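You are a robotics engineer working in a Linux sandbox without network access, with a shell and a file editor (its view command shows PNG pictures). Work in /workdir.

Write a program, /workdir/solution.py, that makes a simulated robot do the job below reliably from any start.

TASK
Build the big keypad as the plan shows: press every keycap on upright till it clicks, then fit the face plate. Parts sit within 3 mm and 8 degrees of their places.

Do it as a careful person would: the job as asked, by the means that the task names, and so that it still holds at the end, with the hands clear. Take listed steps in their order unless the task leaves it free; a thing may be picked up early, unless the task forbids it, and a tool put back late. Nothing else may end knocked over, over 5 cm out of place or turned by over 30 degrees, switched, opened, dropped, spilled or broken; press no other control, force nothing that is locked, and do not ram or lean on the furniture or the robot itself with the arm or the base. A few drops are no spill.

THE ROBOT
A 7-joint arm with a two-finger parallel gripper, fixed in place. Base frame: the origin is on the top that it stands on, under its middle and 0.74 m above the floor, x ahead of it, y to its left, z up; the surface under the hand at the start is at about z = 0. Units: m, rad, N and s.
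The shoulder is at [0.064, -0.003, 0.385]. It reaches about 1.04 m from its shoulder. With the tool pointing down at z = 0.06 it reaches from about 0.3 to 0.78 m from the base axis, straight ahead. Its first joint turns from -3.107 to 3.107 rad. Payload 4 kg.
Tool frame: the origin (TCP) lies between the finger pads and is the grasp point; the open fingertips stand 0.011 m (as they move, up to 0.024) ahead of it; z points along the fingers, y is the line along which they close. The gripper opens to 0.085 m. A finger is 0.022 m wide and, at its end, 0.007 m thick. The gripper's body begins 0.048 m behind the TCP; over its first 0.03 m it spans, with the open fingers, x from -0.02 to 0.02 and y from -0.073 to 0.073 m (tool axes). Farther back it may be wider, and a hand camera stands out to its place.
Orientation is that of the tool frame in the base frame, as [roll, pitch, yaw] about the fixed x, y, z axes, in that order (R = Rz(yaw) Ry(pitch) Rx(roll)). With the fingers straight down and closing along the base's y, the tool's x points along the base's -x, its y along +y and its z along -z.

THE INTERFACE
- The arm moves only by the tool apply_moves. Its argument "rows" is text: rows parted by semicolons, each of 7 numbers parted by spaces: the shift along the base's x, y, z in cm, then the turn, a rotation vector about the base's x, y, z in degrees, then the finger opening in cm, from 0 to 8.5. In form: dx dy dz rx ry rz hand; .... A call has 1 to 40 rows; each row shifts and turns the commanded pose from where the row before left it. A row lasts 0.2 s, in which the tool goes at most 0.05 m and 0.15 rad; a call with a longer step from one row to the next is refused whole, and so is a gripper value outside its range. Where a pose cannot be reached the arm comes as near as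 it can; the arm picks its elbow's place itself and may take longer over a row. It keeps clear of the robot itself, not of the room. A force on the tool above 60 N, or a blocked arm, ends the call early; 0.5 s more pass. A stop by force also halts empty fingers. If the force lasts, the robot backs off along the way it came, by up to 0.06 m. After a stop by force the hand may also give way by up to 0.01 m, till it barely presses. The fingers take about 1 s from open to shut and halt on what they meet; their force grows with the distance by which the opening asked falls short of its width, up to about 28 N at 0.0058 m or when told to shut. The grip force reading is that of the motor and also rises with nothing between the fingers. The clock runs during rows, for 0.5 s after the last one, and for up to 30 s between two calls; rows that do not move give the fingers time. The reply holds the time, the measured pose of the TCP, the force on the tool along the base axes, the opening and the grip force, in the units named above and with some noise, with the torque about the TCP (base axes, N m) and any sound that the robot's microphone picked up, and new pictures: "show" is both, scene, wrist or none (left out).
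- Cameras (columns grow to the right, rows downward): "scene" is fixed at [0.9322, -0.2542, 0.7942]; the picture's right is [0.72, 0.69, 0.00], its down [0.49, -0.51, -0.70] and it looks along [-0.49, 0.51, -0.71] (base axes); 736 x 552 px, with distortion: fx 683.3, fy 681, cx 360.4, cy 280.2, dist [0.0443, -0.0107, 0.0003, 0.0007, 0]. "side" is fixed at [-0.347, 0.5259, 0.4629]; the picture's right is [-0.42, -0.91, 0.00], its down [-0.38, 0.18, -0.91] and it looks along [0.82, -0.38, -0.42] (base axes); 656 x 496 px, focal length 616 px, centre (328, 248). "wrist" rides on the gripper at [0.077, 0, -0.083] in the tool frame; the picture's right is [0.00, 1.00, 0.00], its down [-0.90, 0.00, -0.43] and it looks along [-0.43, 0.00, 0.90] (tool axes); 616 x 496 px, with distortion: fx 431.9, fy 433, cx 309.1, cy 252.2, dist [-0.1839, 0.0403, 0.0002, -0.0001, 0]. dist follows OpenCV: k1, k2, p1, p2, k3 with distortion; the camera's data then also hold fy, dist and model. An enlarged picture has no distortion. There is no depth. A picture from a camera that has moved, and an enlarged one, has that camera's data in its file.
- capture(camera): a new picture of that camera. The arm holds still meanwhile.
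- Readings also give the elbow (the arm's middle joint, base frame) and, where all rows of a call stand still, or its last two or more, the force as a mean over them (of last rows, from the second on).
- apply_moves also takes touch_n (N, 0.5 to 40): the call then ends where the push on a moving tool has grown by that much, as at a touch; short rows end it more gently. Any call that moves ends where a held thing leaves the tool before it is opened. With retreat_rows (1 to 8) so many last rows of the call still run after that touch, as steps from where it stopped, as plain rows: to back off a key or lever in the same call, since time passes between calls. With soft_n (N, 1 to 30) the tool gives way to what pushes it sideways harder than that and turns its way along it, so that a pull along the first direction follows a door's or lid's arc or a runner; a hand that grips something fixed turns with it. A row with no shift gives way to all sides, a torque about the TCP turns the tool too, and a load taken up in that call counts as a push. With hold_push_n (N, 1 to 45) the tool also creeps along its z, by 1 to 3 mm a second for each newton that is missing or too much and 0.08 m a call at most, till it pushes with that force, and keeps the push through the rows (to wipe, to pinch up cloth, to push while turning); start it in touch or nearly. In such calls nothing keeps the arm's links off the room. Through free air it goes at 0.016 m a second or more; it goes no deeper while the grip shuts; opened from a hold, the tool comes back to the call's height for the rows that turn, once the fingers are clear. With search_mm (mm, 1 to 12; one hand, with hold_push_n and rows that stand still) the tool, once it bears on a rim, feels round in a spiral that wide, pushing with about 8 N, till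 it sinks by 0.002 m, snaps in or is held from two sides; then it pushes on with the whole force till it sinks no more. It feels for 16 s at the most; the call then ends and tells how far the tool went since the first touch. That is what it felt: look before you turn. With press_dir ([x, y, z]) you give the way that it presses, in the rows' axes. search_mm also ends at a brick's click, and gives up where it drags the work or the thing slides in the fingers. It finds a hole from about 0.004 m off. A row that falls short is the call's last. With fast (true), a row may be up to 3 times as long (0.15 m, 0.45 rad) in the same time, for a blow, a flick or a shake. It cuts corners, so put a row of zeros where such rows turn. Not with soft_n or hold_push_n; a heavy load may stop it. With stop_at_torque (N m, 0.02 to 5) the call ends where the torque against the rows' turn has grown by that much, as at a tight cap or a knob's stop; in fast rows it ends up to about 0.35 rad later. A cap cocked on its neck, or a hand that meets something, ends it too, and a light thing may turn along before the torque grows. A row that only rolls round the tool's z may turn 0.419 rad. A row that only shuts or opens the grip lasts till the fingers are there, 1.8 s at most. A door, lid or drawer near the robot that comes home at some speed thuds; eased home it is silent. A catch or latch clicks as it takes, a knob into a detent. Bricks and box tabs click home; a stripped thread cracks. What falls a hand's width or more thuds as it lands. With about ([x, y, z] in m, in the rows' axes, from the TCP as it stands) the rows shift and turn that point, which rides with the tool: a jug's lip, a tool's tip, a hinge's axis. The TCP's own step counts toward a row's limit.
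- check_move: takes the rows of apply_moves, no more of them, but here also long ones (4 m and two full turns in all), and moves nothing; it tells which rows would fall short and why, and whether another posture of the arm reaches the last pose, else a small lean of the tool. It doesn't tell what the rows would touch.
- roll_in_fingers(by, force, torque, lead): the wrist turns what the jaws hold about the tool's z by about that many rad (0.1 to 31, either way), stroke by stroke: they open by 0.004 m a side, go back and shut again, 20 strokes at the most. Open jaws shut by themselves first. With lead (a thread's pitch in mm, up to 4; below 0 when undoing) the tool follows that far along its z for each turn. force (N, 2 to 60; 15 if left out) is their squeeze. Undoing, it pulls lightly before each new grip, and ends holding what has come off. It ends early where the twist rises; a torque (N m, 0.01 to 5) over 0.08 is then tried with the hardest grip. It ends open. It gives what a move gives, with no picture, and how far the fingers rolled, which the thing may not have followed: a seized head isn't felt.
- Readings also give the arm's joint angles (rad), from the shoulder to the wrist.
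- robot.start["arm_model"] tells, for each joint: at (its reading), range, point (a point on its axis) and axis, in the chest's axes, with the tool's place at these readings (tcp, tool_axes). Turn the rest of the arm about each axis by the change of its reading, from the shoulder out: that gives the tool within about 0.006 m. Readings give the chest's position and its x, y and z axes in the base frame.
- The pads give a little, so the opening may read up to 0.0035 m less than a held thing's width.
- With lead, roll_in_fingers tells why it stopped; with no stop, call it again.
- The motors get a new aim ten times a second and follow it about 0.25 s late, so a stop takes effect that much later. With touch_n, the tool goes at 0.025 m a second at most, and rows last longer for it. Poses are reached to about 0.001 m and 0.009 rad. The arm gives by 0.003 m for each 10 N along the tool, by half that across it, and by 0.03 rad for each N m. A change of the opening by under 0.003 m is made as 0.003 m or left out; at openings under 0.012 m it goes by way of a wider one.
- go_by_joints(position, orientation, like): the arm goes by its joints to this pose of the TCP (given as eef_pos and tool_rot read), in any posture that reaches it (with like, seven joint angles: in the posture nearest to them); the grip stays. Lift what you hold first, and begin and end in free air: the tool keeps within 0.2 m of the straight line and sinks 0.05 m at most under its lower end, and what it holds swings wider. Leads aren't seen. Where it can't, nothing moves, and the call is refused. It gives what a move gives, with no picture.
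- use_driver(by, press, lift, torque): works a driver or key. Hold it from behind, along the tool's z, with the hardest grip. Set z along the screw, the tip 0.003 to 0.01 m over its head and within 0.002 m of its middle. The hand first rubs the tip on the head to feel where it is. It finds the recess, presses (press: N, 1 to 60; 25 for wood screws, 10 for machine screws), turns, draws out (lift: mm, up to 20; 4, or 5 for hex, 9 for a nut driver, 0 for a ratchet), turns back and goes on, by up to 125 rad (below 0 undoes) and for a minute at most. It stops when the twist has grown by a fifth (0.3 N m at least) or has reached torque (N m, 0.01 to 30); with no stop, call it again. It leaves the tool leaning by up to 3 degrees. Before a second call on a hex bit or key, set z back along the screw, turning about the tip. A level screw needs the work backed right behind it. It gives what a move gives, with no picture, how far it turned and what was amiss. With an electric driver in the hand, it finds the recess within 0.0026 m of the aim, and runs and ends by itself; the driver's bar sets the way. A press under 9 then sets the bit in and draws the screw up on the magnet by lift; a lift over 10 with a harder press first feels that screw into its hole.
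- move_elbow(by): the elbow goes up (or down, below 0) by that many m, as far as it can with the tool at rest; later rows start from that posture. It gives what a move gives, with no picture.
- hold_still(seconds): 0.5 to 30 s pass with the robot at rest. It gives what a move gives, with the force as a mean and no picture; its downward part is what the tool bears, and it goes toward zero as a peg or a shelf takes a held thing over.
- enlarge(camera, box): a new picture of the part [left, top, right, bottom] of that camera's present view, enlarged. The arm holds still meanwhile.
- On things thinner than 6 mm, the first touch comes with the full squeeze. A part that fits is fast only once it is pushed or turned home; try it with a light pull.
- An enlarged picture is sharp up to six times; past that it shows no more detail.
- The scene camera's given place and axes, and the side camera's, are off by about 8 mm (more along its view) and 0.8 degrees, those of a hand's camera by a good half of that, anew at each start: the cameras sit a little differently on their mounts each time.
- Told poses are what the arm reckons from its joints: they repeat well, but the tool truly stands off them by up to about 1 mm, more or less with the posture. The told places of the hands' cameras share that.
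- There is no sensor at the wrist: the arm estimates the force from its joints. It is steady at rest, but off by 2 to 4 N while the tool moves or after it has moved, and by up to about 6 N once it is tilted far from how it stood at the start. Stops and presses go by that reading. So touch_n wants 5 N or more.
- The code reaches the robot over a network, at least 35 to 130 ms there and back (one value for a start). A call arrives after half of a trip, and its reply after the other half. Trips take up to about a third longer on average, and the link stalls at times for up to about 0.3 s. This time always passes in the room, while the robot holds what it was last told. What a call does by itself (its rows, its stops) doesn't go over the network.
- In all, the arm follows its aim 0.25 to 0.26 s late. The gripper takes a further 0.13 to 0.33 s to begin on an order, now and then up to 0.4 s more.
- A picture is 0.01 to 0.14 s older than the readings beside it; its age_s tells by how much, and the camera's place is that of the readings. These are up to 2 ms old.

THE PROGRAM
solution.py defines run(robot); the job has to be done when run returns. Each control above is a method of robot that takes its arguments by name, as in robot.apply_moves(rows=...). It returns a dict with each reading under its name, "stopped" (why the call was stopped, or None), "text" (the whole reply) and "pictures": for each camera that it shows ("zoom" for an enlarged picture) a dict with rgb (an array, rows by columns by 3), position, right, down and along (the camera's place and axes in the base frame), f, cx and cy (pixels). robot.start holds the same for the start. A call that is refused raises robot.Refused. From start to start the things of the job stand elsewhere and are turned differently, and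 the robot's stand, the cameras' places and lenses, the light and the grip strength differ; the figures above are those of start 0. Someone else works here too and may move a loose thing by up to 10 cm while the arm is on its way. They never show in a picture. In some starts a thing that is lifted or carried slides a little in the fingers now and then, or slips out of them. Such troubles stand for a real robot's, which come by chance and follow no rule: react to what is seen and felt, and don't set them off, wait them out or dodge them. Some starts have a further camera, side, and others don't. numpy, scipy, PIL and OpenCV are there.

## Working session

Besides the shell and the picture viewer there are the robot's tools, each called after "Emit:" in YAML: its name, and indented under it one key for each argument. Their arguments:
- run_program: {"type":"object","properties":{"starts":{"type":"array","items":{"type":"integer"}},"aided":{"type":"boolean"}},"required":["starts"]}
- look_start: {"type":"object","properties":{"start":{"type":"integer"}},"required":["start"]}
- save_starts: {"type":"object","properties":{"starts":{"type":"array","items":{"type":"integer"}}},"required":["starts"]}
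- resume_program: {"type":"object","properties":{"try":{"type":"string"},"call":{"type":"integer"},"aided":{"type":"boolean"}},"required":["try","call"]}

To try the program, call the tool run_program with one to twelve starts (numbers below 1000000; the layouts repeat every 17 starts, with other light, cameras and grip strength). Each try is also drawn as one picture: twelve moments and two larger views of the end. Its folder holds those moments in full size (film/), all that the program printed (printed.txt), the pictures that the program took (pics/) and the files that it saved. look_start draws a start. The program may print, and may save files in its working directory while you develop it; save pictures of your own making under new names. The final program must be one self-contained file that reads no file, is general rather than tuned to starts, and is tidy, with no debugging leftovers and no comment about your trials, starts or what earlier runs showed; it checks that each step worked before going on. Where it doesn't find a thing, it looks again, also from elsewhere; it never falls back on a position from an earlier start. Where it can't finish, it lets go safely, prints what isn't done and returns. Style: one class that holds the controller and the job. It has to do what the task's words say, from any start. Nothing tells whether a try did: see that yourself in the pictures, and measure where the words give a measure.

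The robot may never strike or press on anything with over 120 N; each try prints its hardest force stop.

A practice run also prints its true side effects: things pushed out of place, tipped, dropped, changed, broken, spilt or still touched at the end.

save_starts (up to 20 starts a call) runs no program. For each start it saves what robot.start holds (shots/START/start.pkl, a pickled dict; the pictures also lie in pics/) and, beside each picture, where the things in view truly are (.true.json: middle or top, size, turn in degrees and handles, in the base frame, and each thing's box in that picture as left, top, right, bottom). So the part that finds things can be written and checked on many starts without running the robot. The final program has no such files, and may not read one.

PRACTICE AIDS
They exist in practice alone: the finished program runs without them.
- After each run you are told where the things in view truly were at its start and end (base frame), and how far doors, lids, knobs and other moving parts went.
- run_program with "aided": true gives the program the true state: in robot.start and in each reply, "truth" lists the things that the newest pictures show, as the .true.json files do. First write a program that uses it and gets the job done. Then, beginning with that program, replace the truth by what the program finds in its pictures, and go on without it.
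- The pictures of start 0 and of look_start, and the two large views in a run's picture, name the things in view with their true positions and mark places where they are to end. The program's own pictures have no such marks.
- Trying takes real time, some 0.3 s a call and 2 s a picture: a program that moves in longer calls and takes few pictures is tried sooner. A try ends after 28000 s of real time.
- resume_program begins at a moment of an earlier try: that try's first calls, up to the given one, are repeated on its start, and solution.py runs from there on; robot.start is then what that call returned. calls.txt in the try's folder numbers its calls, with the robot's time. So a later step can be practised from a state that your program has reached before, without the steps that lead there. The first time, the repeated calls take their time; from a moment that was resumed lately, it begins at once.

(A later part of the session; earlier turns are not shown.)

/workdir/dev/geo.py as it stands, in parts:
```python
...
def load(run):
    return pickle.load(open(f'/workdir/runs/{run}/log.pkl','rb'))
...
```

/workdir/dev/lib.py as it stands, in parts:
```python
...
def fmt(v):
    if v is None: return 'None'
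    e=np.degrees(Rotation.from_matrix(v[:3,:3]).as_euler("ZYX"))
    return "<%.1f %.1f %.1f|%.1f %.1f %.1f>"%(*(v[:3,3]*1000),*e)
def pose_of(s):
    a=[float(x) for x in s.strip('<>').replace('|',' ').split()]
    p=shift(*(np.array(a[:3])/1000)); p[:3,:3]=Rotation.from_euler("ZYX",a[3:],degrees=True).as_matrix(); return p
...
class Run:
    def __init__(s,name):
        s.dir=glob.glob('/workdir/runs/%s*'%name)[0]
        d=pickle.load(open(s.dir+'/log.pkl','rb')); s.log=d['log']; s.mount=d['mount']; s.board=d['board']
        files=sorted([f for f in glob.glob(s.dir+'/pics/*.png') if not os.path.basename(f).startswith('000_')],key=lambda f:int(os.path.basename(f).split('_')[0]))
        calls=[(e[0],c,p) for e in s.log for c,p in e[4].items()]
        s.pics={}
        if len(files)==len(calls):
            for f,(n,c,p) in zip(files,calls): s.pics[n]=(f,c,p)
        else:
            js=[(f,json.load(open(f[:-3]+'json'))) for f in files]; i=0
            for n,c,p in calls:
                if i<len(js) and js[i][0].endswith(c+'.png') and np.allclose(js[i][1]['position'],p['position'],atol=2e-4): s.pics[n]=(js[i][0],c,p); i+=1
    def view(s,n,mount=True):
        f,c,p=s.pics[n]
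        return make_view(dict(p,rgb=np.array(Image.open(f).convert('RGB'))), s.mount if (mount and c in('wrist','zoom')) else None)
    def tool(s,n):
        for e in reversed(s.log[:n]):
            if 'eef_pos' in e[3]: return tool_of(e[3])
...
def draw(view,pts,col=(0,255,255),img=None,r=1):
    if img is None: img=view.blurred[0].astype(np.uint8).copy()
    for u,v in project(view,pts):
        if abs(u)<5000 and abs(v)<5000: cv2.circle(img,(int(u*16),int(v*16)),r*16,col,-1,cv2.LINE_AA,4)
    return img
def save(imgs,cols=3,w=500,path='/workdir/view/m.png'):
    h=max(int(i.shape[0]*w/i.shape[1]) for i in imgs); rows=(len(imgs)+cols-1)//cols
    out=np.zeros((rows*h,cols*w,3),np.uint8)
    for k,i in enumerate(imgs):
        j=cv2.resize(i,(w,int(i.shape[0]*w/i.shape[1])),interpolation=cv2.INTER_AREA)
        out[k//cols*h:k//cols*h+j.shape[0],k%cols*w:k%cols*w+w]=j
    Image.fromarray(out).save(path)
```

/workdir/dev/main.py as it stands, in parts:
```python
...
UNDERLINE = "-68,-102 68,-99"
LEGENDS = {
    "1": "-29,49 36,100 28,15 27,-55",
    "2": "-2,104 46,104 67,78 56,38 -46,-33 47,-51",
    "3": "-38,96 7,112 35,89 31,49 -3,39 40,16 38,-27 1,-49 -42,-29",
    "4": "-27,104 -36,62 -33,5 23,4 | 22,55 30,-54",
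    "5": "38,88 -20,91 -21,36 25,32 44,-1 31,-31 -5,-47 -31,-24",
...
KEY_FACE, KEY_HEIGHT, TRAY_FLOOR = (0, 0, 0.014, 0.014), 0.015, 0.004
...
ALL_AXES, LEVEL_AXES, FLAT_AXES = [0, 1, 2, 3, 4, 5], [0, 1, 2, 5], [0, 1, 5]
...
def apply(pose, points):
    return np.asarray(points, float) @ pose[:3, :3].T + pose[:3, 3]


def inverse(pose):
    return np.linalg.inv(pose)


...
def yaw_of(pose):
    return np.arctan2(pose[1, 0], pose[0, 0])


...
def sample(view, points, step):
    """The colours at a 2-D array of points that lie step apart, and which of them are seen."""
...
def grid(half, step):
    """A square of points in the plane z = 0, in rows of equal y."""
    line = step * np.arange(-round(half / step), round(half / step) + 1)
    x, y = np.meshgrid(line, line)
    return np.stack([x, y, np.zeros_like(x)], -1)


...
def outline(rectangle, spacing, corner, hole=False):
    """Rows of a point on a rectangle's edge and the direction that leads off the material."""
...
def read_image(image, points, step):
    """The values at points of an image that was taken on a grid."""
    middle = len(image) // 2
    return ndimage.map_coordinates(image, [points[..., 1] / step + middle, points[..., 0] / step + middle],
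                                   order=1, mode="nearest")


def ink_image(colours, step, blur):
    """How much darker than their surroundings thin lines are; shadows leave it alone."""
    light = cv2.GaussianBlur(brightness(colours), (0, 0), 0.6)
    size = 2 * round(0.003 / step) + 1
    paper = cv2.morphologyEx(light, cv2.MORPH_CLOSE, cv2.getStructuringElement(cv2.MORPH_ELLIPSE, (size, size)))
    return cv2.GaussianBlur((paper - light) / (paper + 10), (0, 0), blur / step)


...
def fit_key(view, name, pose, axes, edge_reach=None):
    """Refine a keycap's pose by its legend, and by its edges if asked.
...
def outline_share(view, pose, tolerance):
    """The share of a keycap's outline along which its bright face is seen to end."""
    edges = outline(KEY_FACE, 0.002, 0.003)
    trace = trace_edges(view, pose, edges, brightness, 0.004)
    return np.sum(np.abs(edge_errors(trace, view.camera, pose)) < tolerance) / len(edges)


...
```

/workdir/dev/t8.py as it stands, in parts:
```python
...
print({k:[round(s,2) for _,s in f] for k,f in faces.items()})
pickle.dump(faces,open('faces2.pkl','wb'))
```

Emit:
run_program:
  starts: [0,1,15]

```text
start 0: the program crashed; ended at 1002 s after 652 calls; force stops 0; side effects: none; picture: runs/009_start0/film.png
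truly, at the start (base frame, m): face plate middle [0.712, 0.33, 0.018], turned 0.0 degrees; number keycap middle [0.09, 0.239, 0.012], turned 8.0 degrees; clear keycap middle [0.15, 0.239, 0.012], turned -5.0 degrees; number keycap middle [0.21, 0.239, 0.012], turned 84.0 degrees; number keycap middle [0.27, 0.239, 0.012], turned -12.0 degrees; number keycap middle [0.09, 0.311, 0.012], turned -6.0 degrees; number keycap middle [0.15, 0.311, 0.012], turned -88.0 degrees; confirm keycap middle [0.21, 0.311, 0.012], turned 4.0 degrees; number keycap middle [0.27, 0.311, 0.012], turned 14.0 degrees; number keycap middle [0.621, 0.195, 0.012], turned -7.0 degrees; number keycap middle [0.681, 0.194, 0.012], turned 6.0 degrees; cancel keycap middle [0.741, 0.194, 0.012], turned -3.0 degrees; number keycap middle [0.801, 0.193, 0.012], turned 93.0 degrees; keypad plan middle [0.439, 0.555, 0.133], turned 0.0 degrees; switch board middle [0.45, 0.27, 0.029], turned 0.0 degrees; small keycap tray middle [0.18, 0.275, 0.006], turned 0.0 degrees
truly, at the end (base frame, m): face plate middle [0.712, 0.33, 0.018], turned 0.0 degrees; number keycap middle [0.09, 0.239, 0.012], turned 8.0 degrees; clear keycap middle [0.15, 0.239, 0.012], turned -5.0 degrees; number keycap middle [0.429, 0.292, 0.042], turned 0.0 degrees; number keycap middle [0.531, 0.1, 0.008], turned 1.0 degrees; number keycap middle [0.387, 0.27, 0.043], turned 1.0 degrees; number keycap middle [0.15, 0.311, 0.012], turned -88.0 degrees; confirm keycap middle [0.452, 0.099, 0.008], turned 1.0 degrees; number keycap middle [0.612, 0.101, 0.008], turned 1.0 degrees; number keycap middle [0.474, 0.335, 0.035], turned -4.0 degrees; number keycap middle [0.392, 0.04, 0.008], turned 0.0 degrees; cancel keycap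 middle [0.514, 0.334, 0.035], turned -1.0 degrees; number keycap middle [0.801, 0.193, 0.012], turned 93.0 degrees; large keycap tray middle [0.712, 0.296, 0.006], turned 0.0 degrees; switch board middle [0.45, 0.27, 0.029], turned 0.0 degrees; red plug middle [0.905, 0.192, 0.006], turned -9.0 degrees
^^^^^^^^^^^^^^^^^^
  File "solution.py", line 741, in travel
    return self.move(poses + [end])
           ~~~~~~~~~^^^^^^^^^^^^^^^
  File "solution.py", line 632, in move
    return all(self.note(self.robot.apply_moves(rows=self.rows(path[first:first + 41]), **options))
               for first in range(0, len(path) - 1, 40))
  File "solution.py", line 632, in <genexpr>
    return all(self.note(self.robot.apply_moves(rows=self.rows(path[first:first + 41]), **options))
                         ~~~~~~~~~~~~~~~~~~~~~~^^^^^^^^^^^^^^^^^^^^^^^^^^^^^^^^^^^^^^^^^^^^^^^^^^^
  File "solution.py", line 1235, in call
    if self.t > LIMIT: raise SystemError("time limit")
                       ^^^^^^^^^^^^^^^^^^^^^^^^^^^^^^^
SystemError: time limit

cpu 236.324572503
Traceback (most recent call last):
  File "solution.py", line 1260, in run
    try: _plain_run(P)
         ~~~~~~~~~~^^^
  File "solution.py", line 1206, in run
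    undone = builder.build()
  File "solution.py", line 1196, in build
    if not self.mount_keys():
           ~~~~~~~~~~~~~~~^^
  File "solution.py", line 1123, in mount_keys
    held = self.pick_key(name)
  File "solution.py", line 1246, in g
    try: r = f(*a, **k)
             ~^^^^^^^^^
  File "solution.py", line 989, in pick_key
    plan = self.approach(self.plan_key(name), KEY_OPENING)
  File "solution.py", line 1246, in g
    try: r = f(*a, **k)
             ~^^^^^^^^^
  File "solution.py", line 941, in approach
    if self.travel(ready, then=[raised, *play]):
       ~~~~~~~~~~~^^^^^^^^^^^^^^^^^^^^^^^^^^^^^
  File "solution.py", line 741, in travel
    return self.move(poses + [end])
           ~~~~~~~~~^^^^^^^^^^^^^^^
  File "solution.py", line 632, in move
    return all(self.note(self.robot.apply_moves(rows=self.rows(path[first:first + 41]), **options))
  File "solution.py", line 632, in <genexpr>
    return all(self.note(self.robot.apply_moves(rows=self.rows(path[first:first + 41]), **options))
                         ~~~~~~~~~~~~~~~~~~~~~~^^^^^^^^^^^^^^^^^^^^^^^^^^^^^^^^^^^^^^^^^^^^^^^^^^^
  File "solution.py", line 1235, in call
    if self.t > LIMIT: raise SystemError("time limit")
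                       ^^^^^^^^^^^^^^^^^^^^^^^^^^^^^^^
SystemError: time limit

start 1: the program crashed; ended at 1001 s after 651 calls; force stops 0; side effects: none; picture: runs/009_start1/film.png
truly, at the start (base frame, m): face plate middle [0.328, -0.67, 0.018], turned -89.0 degrees; number keycap middle [0.239, -0.04, 0.012], turned -82.0 degrees; clear keycap middle [0.239, -0.1, 0.012], turned -95.0 degrees; number keycap middle [0.239, -0.16, 0.012], turned -6.0 degrees; number keycap middle [0.239, -0.22, 0.012], turned -102.0 degrees; number keycap middle [0.311, -0.04, 0.012], turned -96.0 degrees; number keycap middle [0.311, -0.1, 0.012], turned -178.0 degrees; confirm keycap middle [0.311, -0.16, 0.012], turned -86.0 degrees; number keycap middle [0.311, -0.22, 0.012], turned -76.0 degrees; number keycap middle [0.19, -0.583, 0.012], turned -96.0 degrees; number keycap middle [0.191, -0.643, 0.012], turned -83.0 degrees; cancel keycap middle [0.192, -0.703, 0.012], turned -92.0 degrees; number keycap middle [0.194, -0.763, 0.012], turned 4.0 degrees
truly, at the end (base frame, m): face plate middle [0.328, -0.67, 0.018], turned -89.0 degrees; number keycap middle [0.161, -0.48, 0.008], turned -63.0 degrees; clear keycap middle [0.382, -0.215, 0.052], turned 108.0 degrees; number keycap middle [0.367, -0.307, 0.047], turned 108.0 degrees; number keycap middle [0.435, -0.242, 0.049], turned 108.0 degrees; number keycap middle [0.42, -0.334, 0.044], turned 108.0 degrees; number keycap middle [0.38, -0.347, 0.044], turned 108.0 degrees; confirm keycap middle [0.422, -0.202, 0.052], turned 108.0 degrees; number keycap middle [0.395, -0.255, 0.049], turned 107.0 degrees; number keycap middle [0.355, -0.268, 0.049], turned 108.0 degrees;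 number keycap middle [0.447, -0.282, 0.047], turned 108.0 degrees; cancel keycap middle [0.342, -0.228, 0.052], turned 110.0 degrees; number keycap middle [0.407, -0.295, 0.047], turned 107.0 degrees; switch board middle [0.382, -0.28, 0.034], turned 108.0 degrees; keypad plan middle [0.604, -0.395, 0.133], turned -90.0 degrees; small keycap tray middle [0.248, -0.105, 0.006], turned -92.0 degrees
", line 741, in travel
    return self.move(poses + [end])
           ~~~~~~~~~^^^^^^^^^^^^^^^
  File "solution.py", line 632, in move
    return all(self.note(self.robot.apply_moves(rows=self.rows(path[first:first + 41]), **options))
               for first in range(0, len(path) - 1, 40))
  File "solution.py", line 632, in <genexpr>
    return all(self.note(self.robot.apply_moves(rows=self.rows(path[first:first + 41]), **options))
                         ~~~~~~~~~~~~~~~~~~~~~~^^^^^^^^^^^^^^^^^^^^^^^^^^^^^^^^^^^^^^^^^^^^^^^^^^^
  File "solution.py", line 1235, in call
    if self.t > LIMIT: raise SystemError("time limit")
                       ^^^^^^^^^^^^^^^^^^^^^^^^^^^^^^^
SystemError: time limit

cpu 175.546935484
Traceback (most recent call last):
  File "solution.py", line 1260, in run
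    try: _plain_run(P)
         ~~~~~~~~~~^^^
  File "solution.py", line 1206, in run
    undone = builder.build()
  File "solution.py", line 1196, in build
    if not self.mount_keys():
           ~~~~~~~~~~~~~~~^^
  File "solution.py", line 1116, in mount_keys
    if not self.survey(lambda: all(name in self.keys for name in wanted), self.last_seen):
           ~~~~~~~~~~~^^^^^^^^^^^^^^^^^^^^^^^^^^^^^^^^^^^^^^^^^^^^^^^^^^^^^^^^^^^^^^^^^^^
  File "solution.py", line 889, in survey
    view = self.look_at((x, y, self.table_height() + KEY_HEIGHT), 0.3, twist)
  File "solution.py", line 786, in look_at
    if any(map(self.travel, list(filter(self.reachable, poses))[:5])):
       ~~~^^^^^^^^^^^^^^^^^^^^^^^^^^^^^^^^^^^^^^^^^^^^^^^^^^^^^^^^^^^
  File "solution.py", line 741, in travel
    return self.move(poses + [end])
           ~~~~~~~~~^^^^^^^^^^^^^^^
  File "solution.py", line 632, in move
    return all(self.note(self.robot.apply_moves(rows=self.rows(path[first:first + 41]), **options))
  File "solution.py", line 632, in <genexpr>
    return all(self.note(self.robot.apply_moves(rows=self.rows(path[first:first + 41]), **options))
                         ~~~~~~~~~~~~~~~~~~~~~~^^^^^^^^^^^^^^^^^^^^^^^^^^^^^^^^^^^^^^^^^^^^^^^^^^^
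  File "solution.py", line 1235, in call
    if self.t > LIMIT: raise SystemError("time limit")
                       ^^^^^^^^^^^^^^^^^^^^^^^^^^^^^^^
SystemError: time limit

start 15: the program crashed; ended at 1008 s after 670 calls; force stops 0; side effects: none; picture: runs/009_start15/film.png
truly, at the start (base frame, m): face plate middle [0.709, 0.324, 0.018], turned -2.0 degrees; number keycap middle [0.09, 0.239, 0.012], turned 8.0 degrees; clear keycap middle [0.15, 0.239, 0.012], turned -5.0 degrees; number keycap middle [0.21, 0.239, 0.012], turned 84.0 degrees; number keycap middle [0.27, 0.239, 0.012], turned -12.0 degrees; number keycap middle [0.09, 0.311, 0.012], turned -6.0 degrees; number keycap middle [0.15, 0.311, 0.012], turned -88.0 degrees; confirm keycap middle [0.21, 0.311, 0.012], turned 4.0 degrees; number keycap middle [0.27, 0.311, 0.012], turned 14.0 degrees; number keycap middle [0.613, 0.192, 0.012], turned -9.0 degrees; number keycap middle [0.877, 0.261, 0.008], turned -121.0 degrees; cancel keycap middle [0.776, 0.176, 0.012], turned 119.0 degrees; number keycap middle [0.869, 0.156, 0.008], turned -92.0 degrees; keypad plan middle [0.488, 0.563, 0.133], turned 1.0 degrees; switch board middle [0.45, 0.27, 0.029], turned 0.0 degrees; small keycap tray middle [0.18, 0.275, 0.006], turned 0.0 degrees
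truly, at the end (base frame, m): face plate middle [0.709, 0.324, 0.018], turned -2.0 degrees; number keycap middle [0.09, 0.239, 0.012], turned 8.0 degrees; clear keycap middle [0.15, 0.239, 0.012], turned -5.0 degrees; number keycap middle [0.429, 0.292, 0.042], turned -1.0 degrees; number keycap middle [0.534, 0.1, 0.008], turned 1.0 degrees; number keycap middle [0.388, 0.272, 0.043], turned 5.0 degrees; number keycap middle [0.15, 0.311, 0.012], turned -88.0 degrees; confirm keycap middle [0.19, 0.288, 0.012], turned -2.0 degrees; number keycap middle [0.472, 0.27, 0.043], turned 0.0 degrees; number keycap middle [0.466, 0.338, 0.035], turned 8.0 degrees; number keycap middle [0.877, 0.261, 0.008], turned -121.0 degrees; cancel keycap middle [0.776, 0.176, 0.012], turned 119.0 degrees; number keycap middle [0.869, 0.156, 0.008], turned -92.0 degrees; switch board middle [0.45, 0.27, 0.029], turned 0.0 degrees; large keycap tray middle [0.707, 0.29, 0.006], turned -2.0 degrees; red plug middle [0.905, 0.192, 0.006], turned -9.0 degrees
^^^^^^^^^^^^^^^^^^^
  File "solution.py", line 741, in travel
    return self.move(poses + [end])
           ~~~~~~~~~^^^^^^^^^^^^^^^
  File "solution.py", line 632, in move
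    return all(self.note(self.robot.apply_moves(rows=self.rows(path[first:first + 41]), **options))
               for first in range(0, len(path) - 1, 40))
  File "solution.py", line 632, in <genexpr>
    return all(self.note(self.robot.apply_moves(rows=self.rows(path[first:first + 41]), **options))
                         ~~~~~~~~~~~~~~~~~~~~~~^^^^^^^^^^^^^^^^^^^^^^^^^^^^^^^^^^^^^^^^^^^^^^^^^^^
  File "solution.py", line 1235, in call
    if self.t > LIMIT: raise SystemError("time limit")
                       ^^^^^^^^^^^^^^^^^^^^^^^^^^^^^^^
SystemError: time limit

cpu 217.66207165
Traceback (most recent call last):
  File "solution.py", line 1260, in run
    try: _plain_run(P)
         ~~~~~~~~~~^^^
  File "solution.py", line 1206, in run
    undone = builder.build()
  File "solution.py", line 1196, in build
    if not self.mount_keys():
           ~~~~~~~~~~~~~~~^^
  File "solution.py", line 1123, in mount_keys
    held = self.pick_key(name)
  File "solution.py", line 1246, in g
    try: r = f(*a, **k)
             ~^^^^^^^^^
  File "solution.py", line 989, in pick_key
    plan = self.approach(self.plan_key(name), KEY_OPENING)
  File "solution.py", line 1246, in g
    try: r = f(*a, **k)
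             ~^^^^^^^^^
  File "solution.py", line 941, in approach
    if self.travel(ready, then=[raised, *play]):
       ~~~~~~~~~~~^^^^^^^^^^^^^^^^^^^^^^^^^^^^^
  File "solution.py", line 741, in travel
    return self.move(poses + [end])
           ~~~~~~~~~^^^^^^^^^^^^^^^
  File "solution.py", line 632, in move
    return all(self.note(self.robot.apply_moves(rows=self.rows(path[first:first + 41]), **options))
  File "solution.py", line 632, in <genexpr>
    return all(self.note(self.robot.apply_moves(rows=self.rows(path[first:first + 41]), **options))
                         ~~~~~~~~~~~~~~~~~~~~~~^^^^^^^^^^^^^^^^^^^^^^^^^^^^^^^^^^^^^^^^^^^^^^^^^^^
  File "solution.py", line 1235, in call
    if self.t > LIMIT: raise SystemError("time limit")
                       ^^^^^^^^^^^^^^^^^^^^^^^^^^^^^^^
SystemError: time limit
```

```bash
cd /workdir/runs; grep -v "measure_key" 009_start0/printed.txt | head -75 | cut -c1-190
```

```text
      #4 go_by_joints {} pos [0.4465, 0.1029, 0.2487] F [-0.3, -2.8, 1.0] w 0.0851 heard None went None stop: None
take_up_stance() #1-4 t12 -> None
      #14 move_elbow {'by': -0.054285516053669935} pos [0.4815, 0.2687, 0.1315] F [1.6, -2.2, -1.1] w 0.0851 heard None went None stop: None
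calibrate(<447.1 267.0 22.2|0.6 0.0 0.0>) #7-23 t34 -> True
  MOUNT <-2.4 -0.7 -6.9|-0.0 0.2 0.5> BOARD <449.5 270.3 29.1|0.6 0.0 0.0>
take_stock(view) #26-26 t38 -> None
  STOCK Clear:0.18<150.7 239.6 22.0|-3.8 0.0 0.0> Confirm:0.18<209.5 311.6 21.9|4.7 0.0 0.0> 2:0.10<210.1 239.6 20.4|84.4 0.0 0.0> 4:0.10<90.0 310.1 21.1|-5.1 0.0 0.0> 6:0.10<269.4 311.7 18.
take_stock(view) #29-29 t44 -> None
  STOCK Clear:0.18<150.7 239.6 22.0|-3.8 0.0 0.0> Cancel:0.18<741.5 194.7 20.9|-2.8 0.0 0.0> Confirm:0.18<209.5 311.6 21.9|4.7 0.0 0.0> 2:0.10<210.1 239.6 20.4|84.4 0.0 0.0> 4:0.10<90.0 310.
      #30 move_elbow {'by': -0.02885706138023747} pos [0.6997, 0.2605, 0.2069] F [-0.2, -0.3, 2.4] w 0.0851 heard None went None stop: None
  approach([..124] 0.038) #29-32 t57 -> plan(side 1 lean 0 depth 10.5 cost 0.04)
  grasp(plan(side 1 lean 0 depth 10.5 cost 0.04) <269.6 239.5 20.4|-11.5 0.0 0.0> 0.028) #33-38 t65 -> <-0.6 0.2 12.9|90.1 -0.3 -179.9>
pick_key(9) #29-38 t65 -> <-0.6 0.2 12.9|90.1 -0.3 -179.9>
  track_board(view) #41-41 t68 -> True
      BOARD <448.6 270.0 29.1|0.6 0.0 0.0>
  measure_held_key(9 <-0.6 0.2 12.9|90.1 -0.3 -179.9>) #41-42 t68 -> None
      #47 apply_moves {'touch_n': 6} pos [0.5308, 0.1011, 0.0293] F [0.8, -1.3, 2.0] w 0.0282 heard None went None stop: stopped in row 20: the force on the tool changed by as much as was as
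    put_down_here() #45-50 t80 -> None
  set_aside(9 <-0.6 0.2 12.9|90.1 -0.3 -179.9>) #42-50 t80 -> None
press_on(9 <-0.6 0.2 12.9|90.1 -0.3 -179.9>) #38-50 t80 -> False
  approach([..128] 0.038) #50-52 t88 -> plan(side 1 lean 0 depth 10.5 cost 0.04)
  grasp(plan(side 1 lean 0 depth 10.5 cost 0.04) <209.7 311.5 20.4|4.6 0.0 0.0> 0.028) #53-57 t96 -> <0.1 0.2 12.8|89.9 -0.2 179.8>
pick_key(Confirm) #50-57 t96 -> <0.1 0.2 12.8|89.9 -0.2 179.8>
  track_board(view) #60-60 t99 -> True
      BOARD <449.0 269.3 29.1|0.7 0.0 0.0>
  measure_held_key(Confirm <0.1 0.2 12.8|89.9 -0.2 179.8>) #60-61 t99 -> None
      #66 apply_moves {'touch_n': 6} pos [0.4513, 0.0996, 0.0292] F [-0.2, -2.5, 4.7] w 0.0282 heard None went None stop: stopped in row 20: the force on the tool changed by as much as was a
    put_down_here() #64-69 t111 -> None
  set_aside(Confirm <0.1 0.2 12.8|89.9 -0.2 179.8>) #61-69 t111 -> None
press_on(Confirm <0.1 0.2 12.8|89.9 -0.2 179.8>) #57-69 t111 -> False
  approach([..144] 0.038) #69-71 t118 -> plan(side 1 lean 0 depth 10.5 cost 0.06)
  grasp(plan(side 1 lean 0 depth 10.5 cost 0.06) <269.5 311.4 20.2|14.6 0.0 0.0> 0.028) #72-76 t126 -> <-0.7 -0.7 13.2|89.9 -0.2 -180.0>
pick_key(6) #69-76 t126 -> <-0.7 -0.7 13.2|89.9 -0.2 -180.0>
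  track_board(view) #79-79 t128 -> True
      BOARD <449.3 269.9 29.1|0.6 0.0 0.0>
  measure_held_key(6 <-0.7 -0.7 13.2|89.9 -0.2 -180.0>) #79-80 t128 -> None
      #85 apply_moves {'touch_n': 6} pos [0.6118, 0.1024, 0.0298] F [1.5, -1.7, 2.9] w 0.0282 heard None went None stop: stopped in row 20: the force on the tool changed by as much as was as
    put_down_here() #83-88 t141 -> None
  set_aside(6 <-0.7 -0.7 13.2|89.9 -0.2 -180.0>) #80-88 t141 -> None
press_on(6 <-0.7 -0.7 13.2|89.9 -0.2 -180.0>) #76-88 t141 -> False
      #89 move_elbow {'by': -0.05586779549317211} pos [0.6115, 0.1025, 0.093] F [1.6, -1.6, 1.4] w 0.0365 heard None went None stop: None
  approach([..120] 0.038) #88-91 t151 -> plan(side 1 lean 0 depth 10.5 cost 0.07)
  grasp(plan(side 1 lean 0 depth 10.5 cost 0.07) <89.6 311.3 20.3|-5.4 0.0 0.0> 0.028) #92-96 t159 -> <0.3 0.3 13.2|90.0 -0.2 179.9>
pick_key(4) #88-96 t159 -> <0.3 0.3 13.2|90.0 -0.2 179.9>
  track_board(view) #99-99 t162 -> True
      BOARD <449.4 271.0 29.1|0.6 0.0 0.0>
  measure_held_key(4 <0.3 0.3 13.2|90.0 -0.2 179.9>) #99-100 t162 -> <-1.9 0.2 16.5|88.8 -0.2 178.4>
      #103 apply_moves {'touch_n': 11} pos [0.3863, 0.2525, 0.0715] F [-0.1, -2.8, 3.2] w 0.0282 heard None went None stop: stopped in row 7: the force on the tool changed by as much as was 
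  slip_onto_stem(4 <-1.9 0.2 16.5|88.8 -0.2 178.4>) #100-103 t167 -> False
  track_board(view) #107-107 t169 -> True
      BOARD <449.4 270.8 29.1|0.7 0.0 0.0>
  measure_held_key(4 <-1.9 0.2 16.5|88.8 -0.2 178.4>) #107-108 t169 -> <-2.5 -0.1 16.7|87.9 -0.2 178.1>
      #110 apply_moves {'touch_n': 11} pos [0.3875, 0.2523, 0.0715] F [-0.3, -1.6, 1.5] w 0.0282 heard None went None stop: stopped in row 7: the force on the tool changed by as much as was 
  slip_onto_stem(4 <-2.5 -0.1 16.7|87.9 -0.2 178.1>) #108-110 t174 -> False
  track_board(view) #114-114 t176 -> True
      BOARD <449.2 271.0 29.1|0.7 0.0 0.0>
  measure_held_key(4 <-2.5 -0.1 16.7|87.9 -0.2 178.1>) #114-115 t176 -> <-2.6 0.1 16.7|87.9 -0.2 177.9>
      #117 apply_moves {'touch_n': 11} pos [0.387, 0.2525, 0.0716] F [0.3, -1.3, 0.1] w 0.0282 heard None went None stop: stopped in row 8: the force on the tool changed by as much as was as
  slip_onto_stem(4 <-2.6 0.1 16.7|87.9 -0.2 177.9>) #115-117 t180 -> False
  track_board(view) #121-121 t182 -> True
      BOARD <448.9 271.1 29.1|0.7 0.0 0.0>
  measure_held_key(4 <-2.6 0.1 16.7|87.9 -0.2 177.9>) #121-122 t182 -> <-2.4 -0.5 16.9|88.2 -0.2 178.0>
      #124 apply_moves {'touch_n': 11} pos [0.387, 0.2521, 0.0715] F [1.0, -1.1, 2.6] w 0.0282 heard None went None stop: stopped in row 7: the force on the tool changed by as much as was as
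  slip_onto_stem(4 <-2.4 -0.5 16.9|88.2 -0.2 178.0>) #122-124 t187 -> False
      #130 apply_moves {'touch_n': 6} pos [0.3919, 0.043, 0.0299] F [-0.9, -2.2, 1.8] w 0.0282 heard None went None stop: stopped in row 21: the force on the tool changed by as much as was a
    put_down_here() #128-133 t200 -> None
  set_aside(4 <-2.4 -0.5 16.9|88.2 -0.2 178.0>) #125-133 t200 -> None
press_on(4 <0.3 0.3 13.2|90.0 -0.2 179.9>) #96-133 t200 -> False
  approach([..96] 0.038) #133-135 t208 -> plan(side 0 lean 0 depth 10.5 cost 0.07)
  grasp(plan(side 0 lean 0 depth 10.5 cost 0.07) <209.5 239.4 20.5|84.6 0.0 0.0> 0.028) #136-140 t215 -> <0.0 -0.6 13.4|-0.2 -0.2 179.8>
pick_key(2) #133-140 t215 -> <0.0 -0.6 13.4|-0.2 -0.2 179.8>
  track_board(view) #143-143 t219 -> True
      BOARD <450.0 270.5 29.1|0.6 0.0 0.0>
  measure_held_key(2 <0.0 -0.6 13.4|-0.2 -0.2 179.8>) #143-144 t219 -> <-1.3 0.2 14.7|-0.7 -0.9 179.8>
      #146 apply_moves {'touch_n': 11} pos [0.4294, 0.2923, 0.0698] F [1.3, -0.6, 1.0] w 0.0282 heard None went None stop: stopped in row 8: the force on the tool changed by as much as was a
```

```bash
cd /workdir/dev; cat > t10.py <<'EOF'
from lib import *
R=Run('009_start0')
ims=[]
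for n,name,h in((42,'9','<-0.6 0.2 12.9|90.1 -0.3 -179.9>'),(61,'Confirm','<0.1 0.2 12.8|89.9 -0.2 179.8>'),(100,'4','<0.3 0.3 13.2|90.0 -0.2 179.9>'),(144,'2','<0.0 -0.6 13.4|-0.2 -0.2 179.8>')):
    v=R.view(n); e=R.tool(n)@pose_of(h)
    im=draw(v,apply(e,outline(KEY_FACE,0.0015,0.003)[:,:3]),r=2); ims.append(im)
    step=0.0005; ink=ink_image(sample(v,apply(e,grid(0.022,step)),step)[0],step,0.0005)
    ims.append(cv2.resize(np.dstack([np.clip(ink[::-1]*400,0,255).astype(np.uint8)]*3),(400,400)))
    print(name,[(fmt(inverse(e)@p),round(float(s),2)) for p,s in (fit_key(v,name,e,FLAT_AXES),fit_key(v,name,e,LEVEL_AXES))],outline_share(v,e,0.002))
save(ims,4,330)
EOF
python3 t10.py
```

```text
9 [('<-0.4 0.2 0.0|0.6 0.0 0.0>', 0.04), ('<-0.2 -1.7 -2.3|1.1 0.0 0.0>', 0.05)] 0.48214285714285715
Confirm [('<0.0 -0.2 0.0|0.6 0.0 0.0>', 0.09), ('<0.0 -0.8 -0.7|0.4 0.0 0.0>', 0.09)] 0.30357142857142855
4 [('<-0.1 0.4 0.0|1.1 0.0 0.0>', 0.02), ('<-0.1 -1.2 -1.9|1.4 0.0 0.0>', 0.03)] 0.6071428571428571
2 [('<-0.3 -0.7 0.0|0.5 0.0 0.0>', 0.09), ('<-0.5 -0.7 -0.2|0.5 0.0 0.0>', 0.09)] 0.5714285714285714
```

View /workdir/view/m.png

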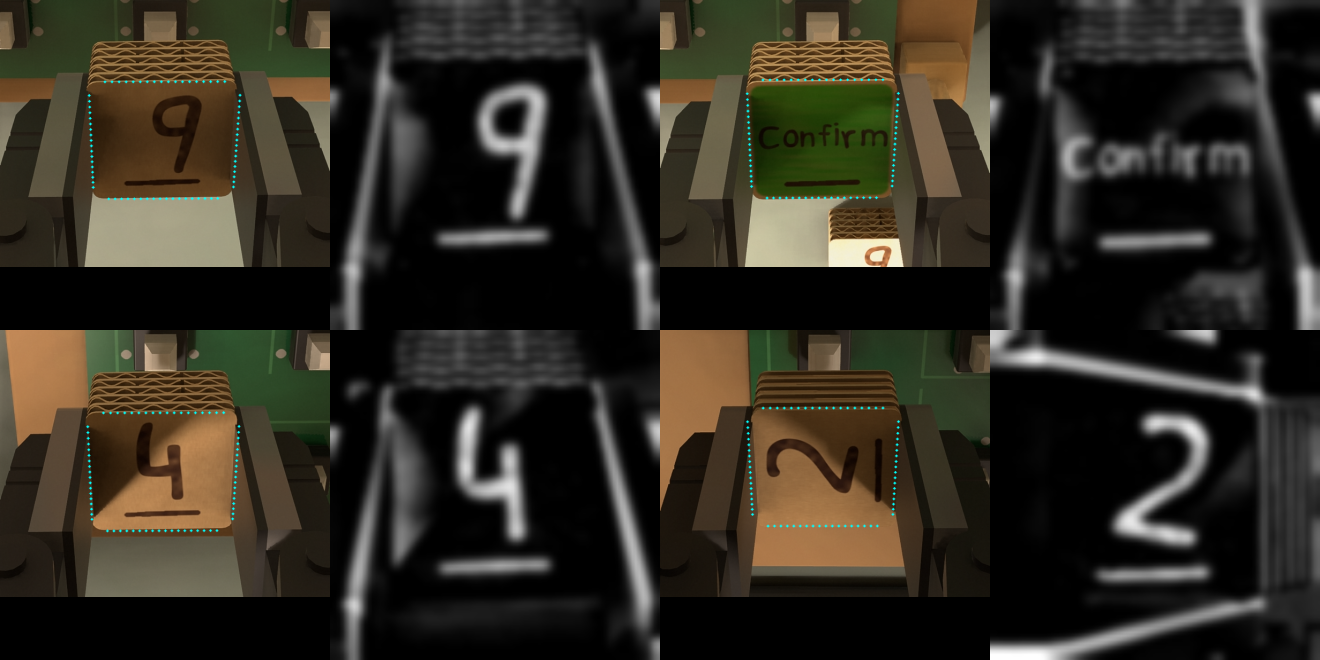

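```bash
cd /workdir/dev; cat > heldset.py <<'EOF'
from lib import *
import re
def held_cases(runs):
    out=[]
    for r in runs:
        R=Run(r); first=False; cnt={}
        for l in open(R.dir+'/printed.txt'):
            if l.startswith('pick_key') and '<' in l: first=True
            m=re.match(r'\s+measure_held_key\((\w+) (<.*?>)\) #\d+-(\d+)',l)
            if m and first:
                first=False; h=pose_of(m[2]); k=(m[1],round(yaw_of(h)/1.57)); cnt[k]=cnt.get(k,0)+1
                if cnt[k]<=1 and not(r.startswith('006') and int(m[3])>1440): out.append((r,m[1],h,int(m[3]),R.view(int(m[3])),R.tool(int(m[3]))))
    return out
if __name__=='__main__':
    C=held_cases(['006','009_start0','009_start1/','009_start15'.strip()]); print(len(C)); pickle.dump(C,open('held.pkl','wb'))
EOF
sed -i "s#glob.glob('/workdir/runs/%s\*'%name)\[0\]#sorted(glob.glob('/workdir/runs/%s*'%name.rstrip('/')),key=len)[0]#" lib.py; python3 heldset.py
cat > refine.py <<'EOF'
from lib import *
F=pickle.load(open('faces2.pkl','rb'))
P=grid(0.0134,0.0002)[...,:2]*1e4
def render(strokes,w):
    d=np.full(P.shape[:2],1e9)
    for s in strokes:
        for a,b in zip(s,s[1:]):
            t=np.clip(((P-a)@(b-a))/((b-a)@(b-a)),0,1); d=np.minimum(d,np.linalg.norm(P-a-t[...,None]*(b-a),axis=-1))
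    return cv2.GaussianBlur(np.clip((w/2-d)/2+0.5,0,1),(0,0),1.5)
def parse(t): return [np.array([p.split(',') for p in s.split()],float) for s in t.split('|')]
ims=[]
for name in LEGENDS:
    ink=np.mean([ink_image(c,0.0001,0.00025) for c,_ in F[name]],0); ink=read_image(ink,np.dstack([P/1e4,P[...,0]*0]),1e-4)
    ink/=np.percentile(ink[ink>0.3*ink.max()],85)
    S=parse(LEGENDS[name])+parse(UNDERLINE); x0=np.concatenate([s.ravel() for s in S]); idx=np.cumsum([s.size for s in S])[:-1]
    def un(x): return [a.reshape(-1,2) for a in np.split(x[:-3],idx)]
    def img(x): s=un(x); return x[-1]*np.maximum(render(s[:-1],x[-3]),render(s[-1:],x[-2]))
    xx=np.r_[x0,19 if name.isdigit() else 7,11,1]
    r=least_squares(lambda x:np.r_[(img(x)-ink).ravel(),(x-xx)*0.05],xx,diff_step=None,max_nfev=12)
    s=un(r.x); print(repr(name),':',repr(' | '.join(' '.join('%d,%d'%tuple(np.rint(p)) for p in q) for q in s[:-1])),s[-1].round(1).tolist(),r.x[-3:].round(1),'%.3f->%.3f'%(np.std(img(xx)-ink),np.std(img(r.x)-ink)))
EOF
timeout 550 python3 refine.py
```

```text
38
'1' : '-30,49 37,100 28,5 27,-55' [[-71.5, -101.7], [69.4, -98.6]] [22.4 11.3  1. ] 0.056->0.036
'2' : '-2,104 48,103 68,78 55,37 -46,-33 47,-51' [[-70.3, -101.7], [69.6, -98.8]] [21.5 12.1  1. ] 0.056->0.046
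'3' : '-39,95 6,113 35,89 31,49 -4,39 41,15 37,-27 2,-49 -43,-28' [[-69.9, -101.7], [69.1, -98.7]] [19.9 13.   1. ] 0.060->0.055
'4' : '-27,104 -36,67 -33,4 23,5 | 23,55 30,-55' [[-68.4, -101.7], [69.3, -98.7]] [22.5 12.   1. ] 0.058->0.038
'5' : '38,88 -21,92 -22,36 25,32 44,0 33,-28 -2,-47 -32,-23' [[-68.9, -101.5], [70.5, -98.7]] [21.1 13.   1. ] 0.060->0.047
'6' : '27,80 1,47 -25,-20 -16,-45 23,-48 42,-10 30,12 -10,21' [[-68.7, -101.9], [69.6, -98.6]] [18.2 12.7  1. ] 0.045->0.039
'7' : '-25,89 34,70 13,2 10,-52 | -7,30 46,27' [[-69.3, -102.2], [68.9, -98.9]] [16.3 12.   1. ] 0.068->0.029
'8' : '6,21 -35,74 -18,99 32,98 43,66 -41,-11 -28,-58 23,-52 43,-24 8,29' [[-68.9, -101.7], [69.6, -98.8]] [18.3 12.6  1. ] 0.070->0.062
'9' : '45,23 -2,25 -10,67 14,94 66,94 34,-67' [[-68.8, -101.7], [68.4, -98.8]] [20.5 13.9  1. ] 0.063->0.055
'Cancel' : '-77,41 -106,40 -114,13 -102,-12 -79,-8 | -35,-5 -57,-4 -54,24 -34,28 -34,-8 | -16,-14 -14,22 7,19 9,-14 | 55,28 31,22 31,-6 56,-7 | 77,0 90,12 67,15 69,-17 90,-13 | 105,50 104,-18 120,-14' [[-69.0, -101.6], [68.6, -98.7]] [ 6.2 12.2  1.2] 0.067->0.048
'Clear' : '-56,52 -92,52 -109,17 -97,-17 -63,-13 | -48,60 -41,-21 -16,-10 | -19,-1 15,19 -2,34 -19,16 -6,-22 20,-9 | 61,-29 35,-26 38,8 60,11 63,-32 | 92,-27 91,7 113,11' [[-68.6, -101.7], [67.4, -98.7]] [ 8.7 12.6  1.1] 0.084->0.055
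'Confirm' : '-85,36 -110,35 -119,11 -110,-11 -86,-6 | -64,28 -73,4 -60,-9 -46,7 -55,29 | -37,-5 -38,23 -18,19 -17,-5 | 5,-4 4,37 16,40 | -2,21 12,21 | 29,32 28,-4 | 49,-11 43,21 61,24 | 79,-6 80,26 99,24 100,-6 | 101,21 121,24 123,-9' [[-68.9, -101.8], [69.2, -98.6]] [ 8.  13.5  1.1] 0.082->0.065
```

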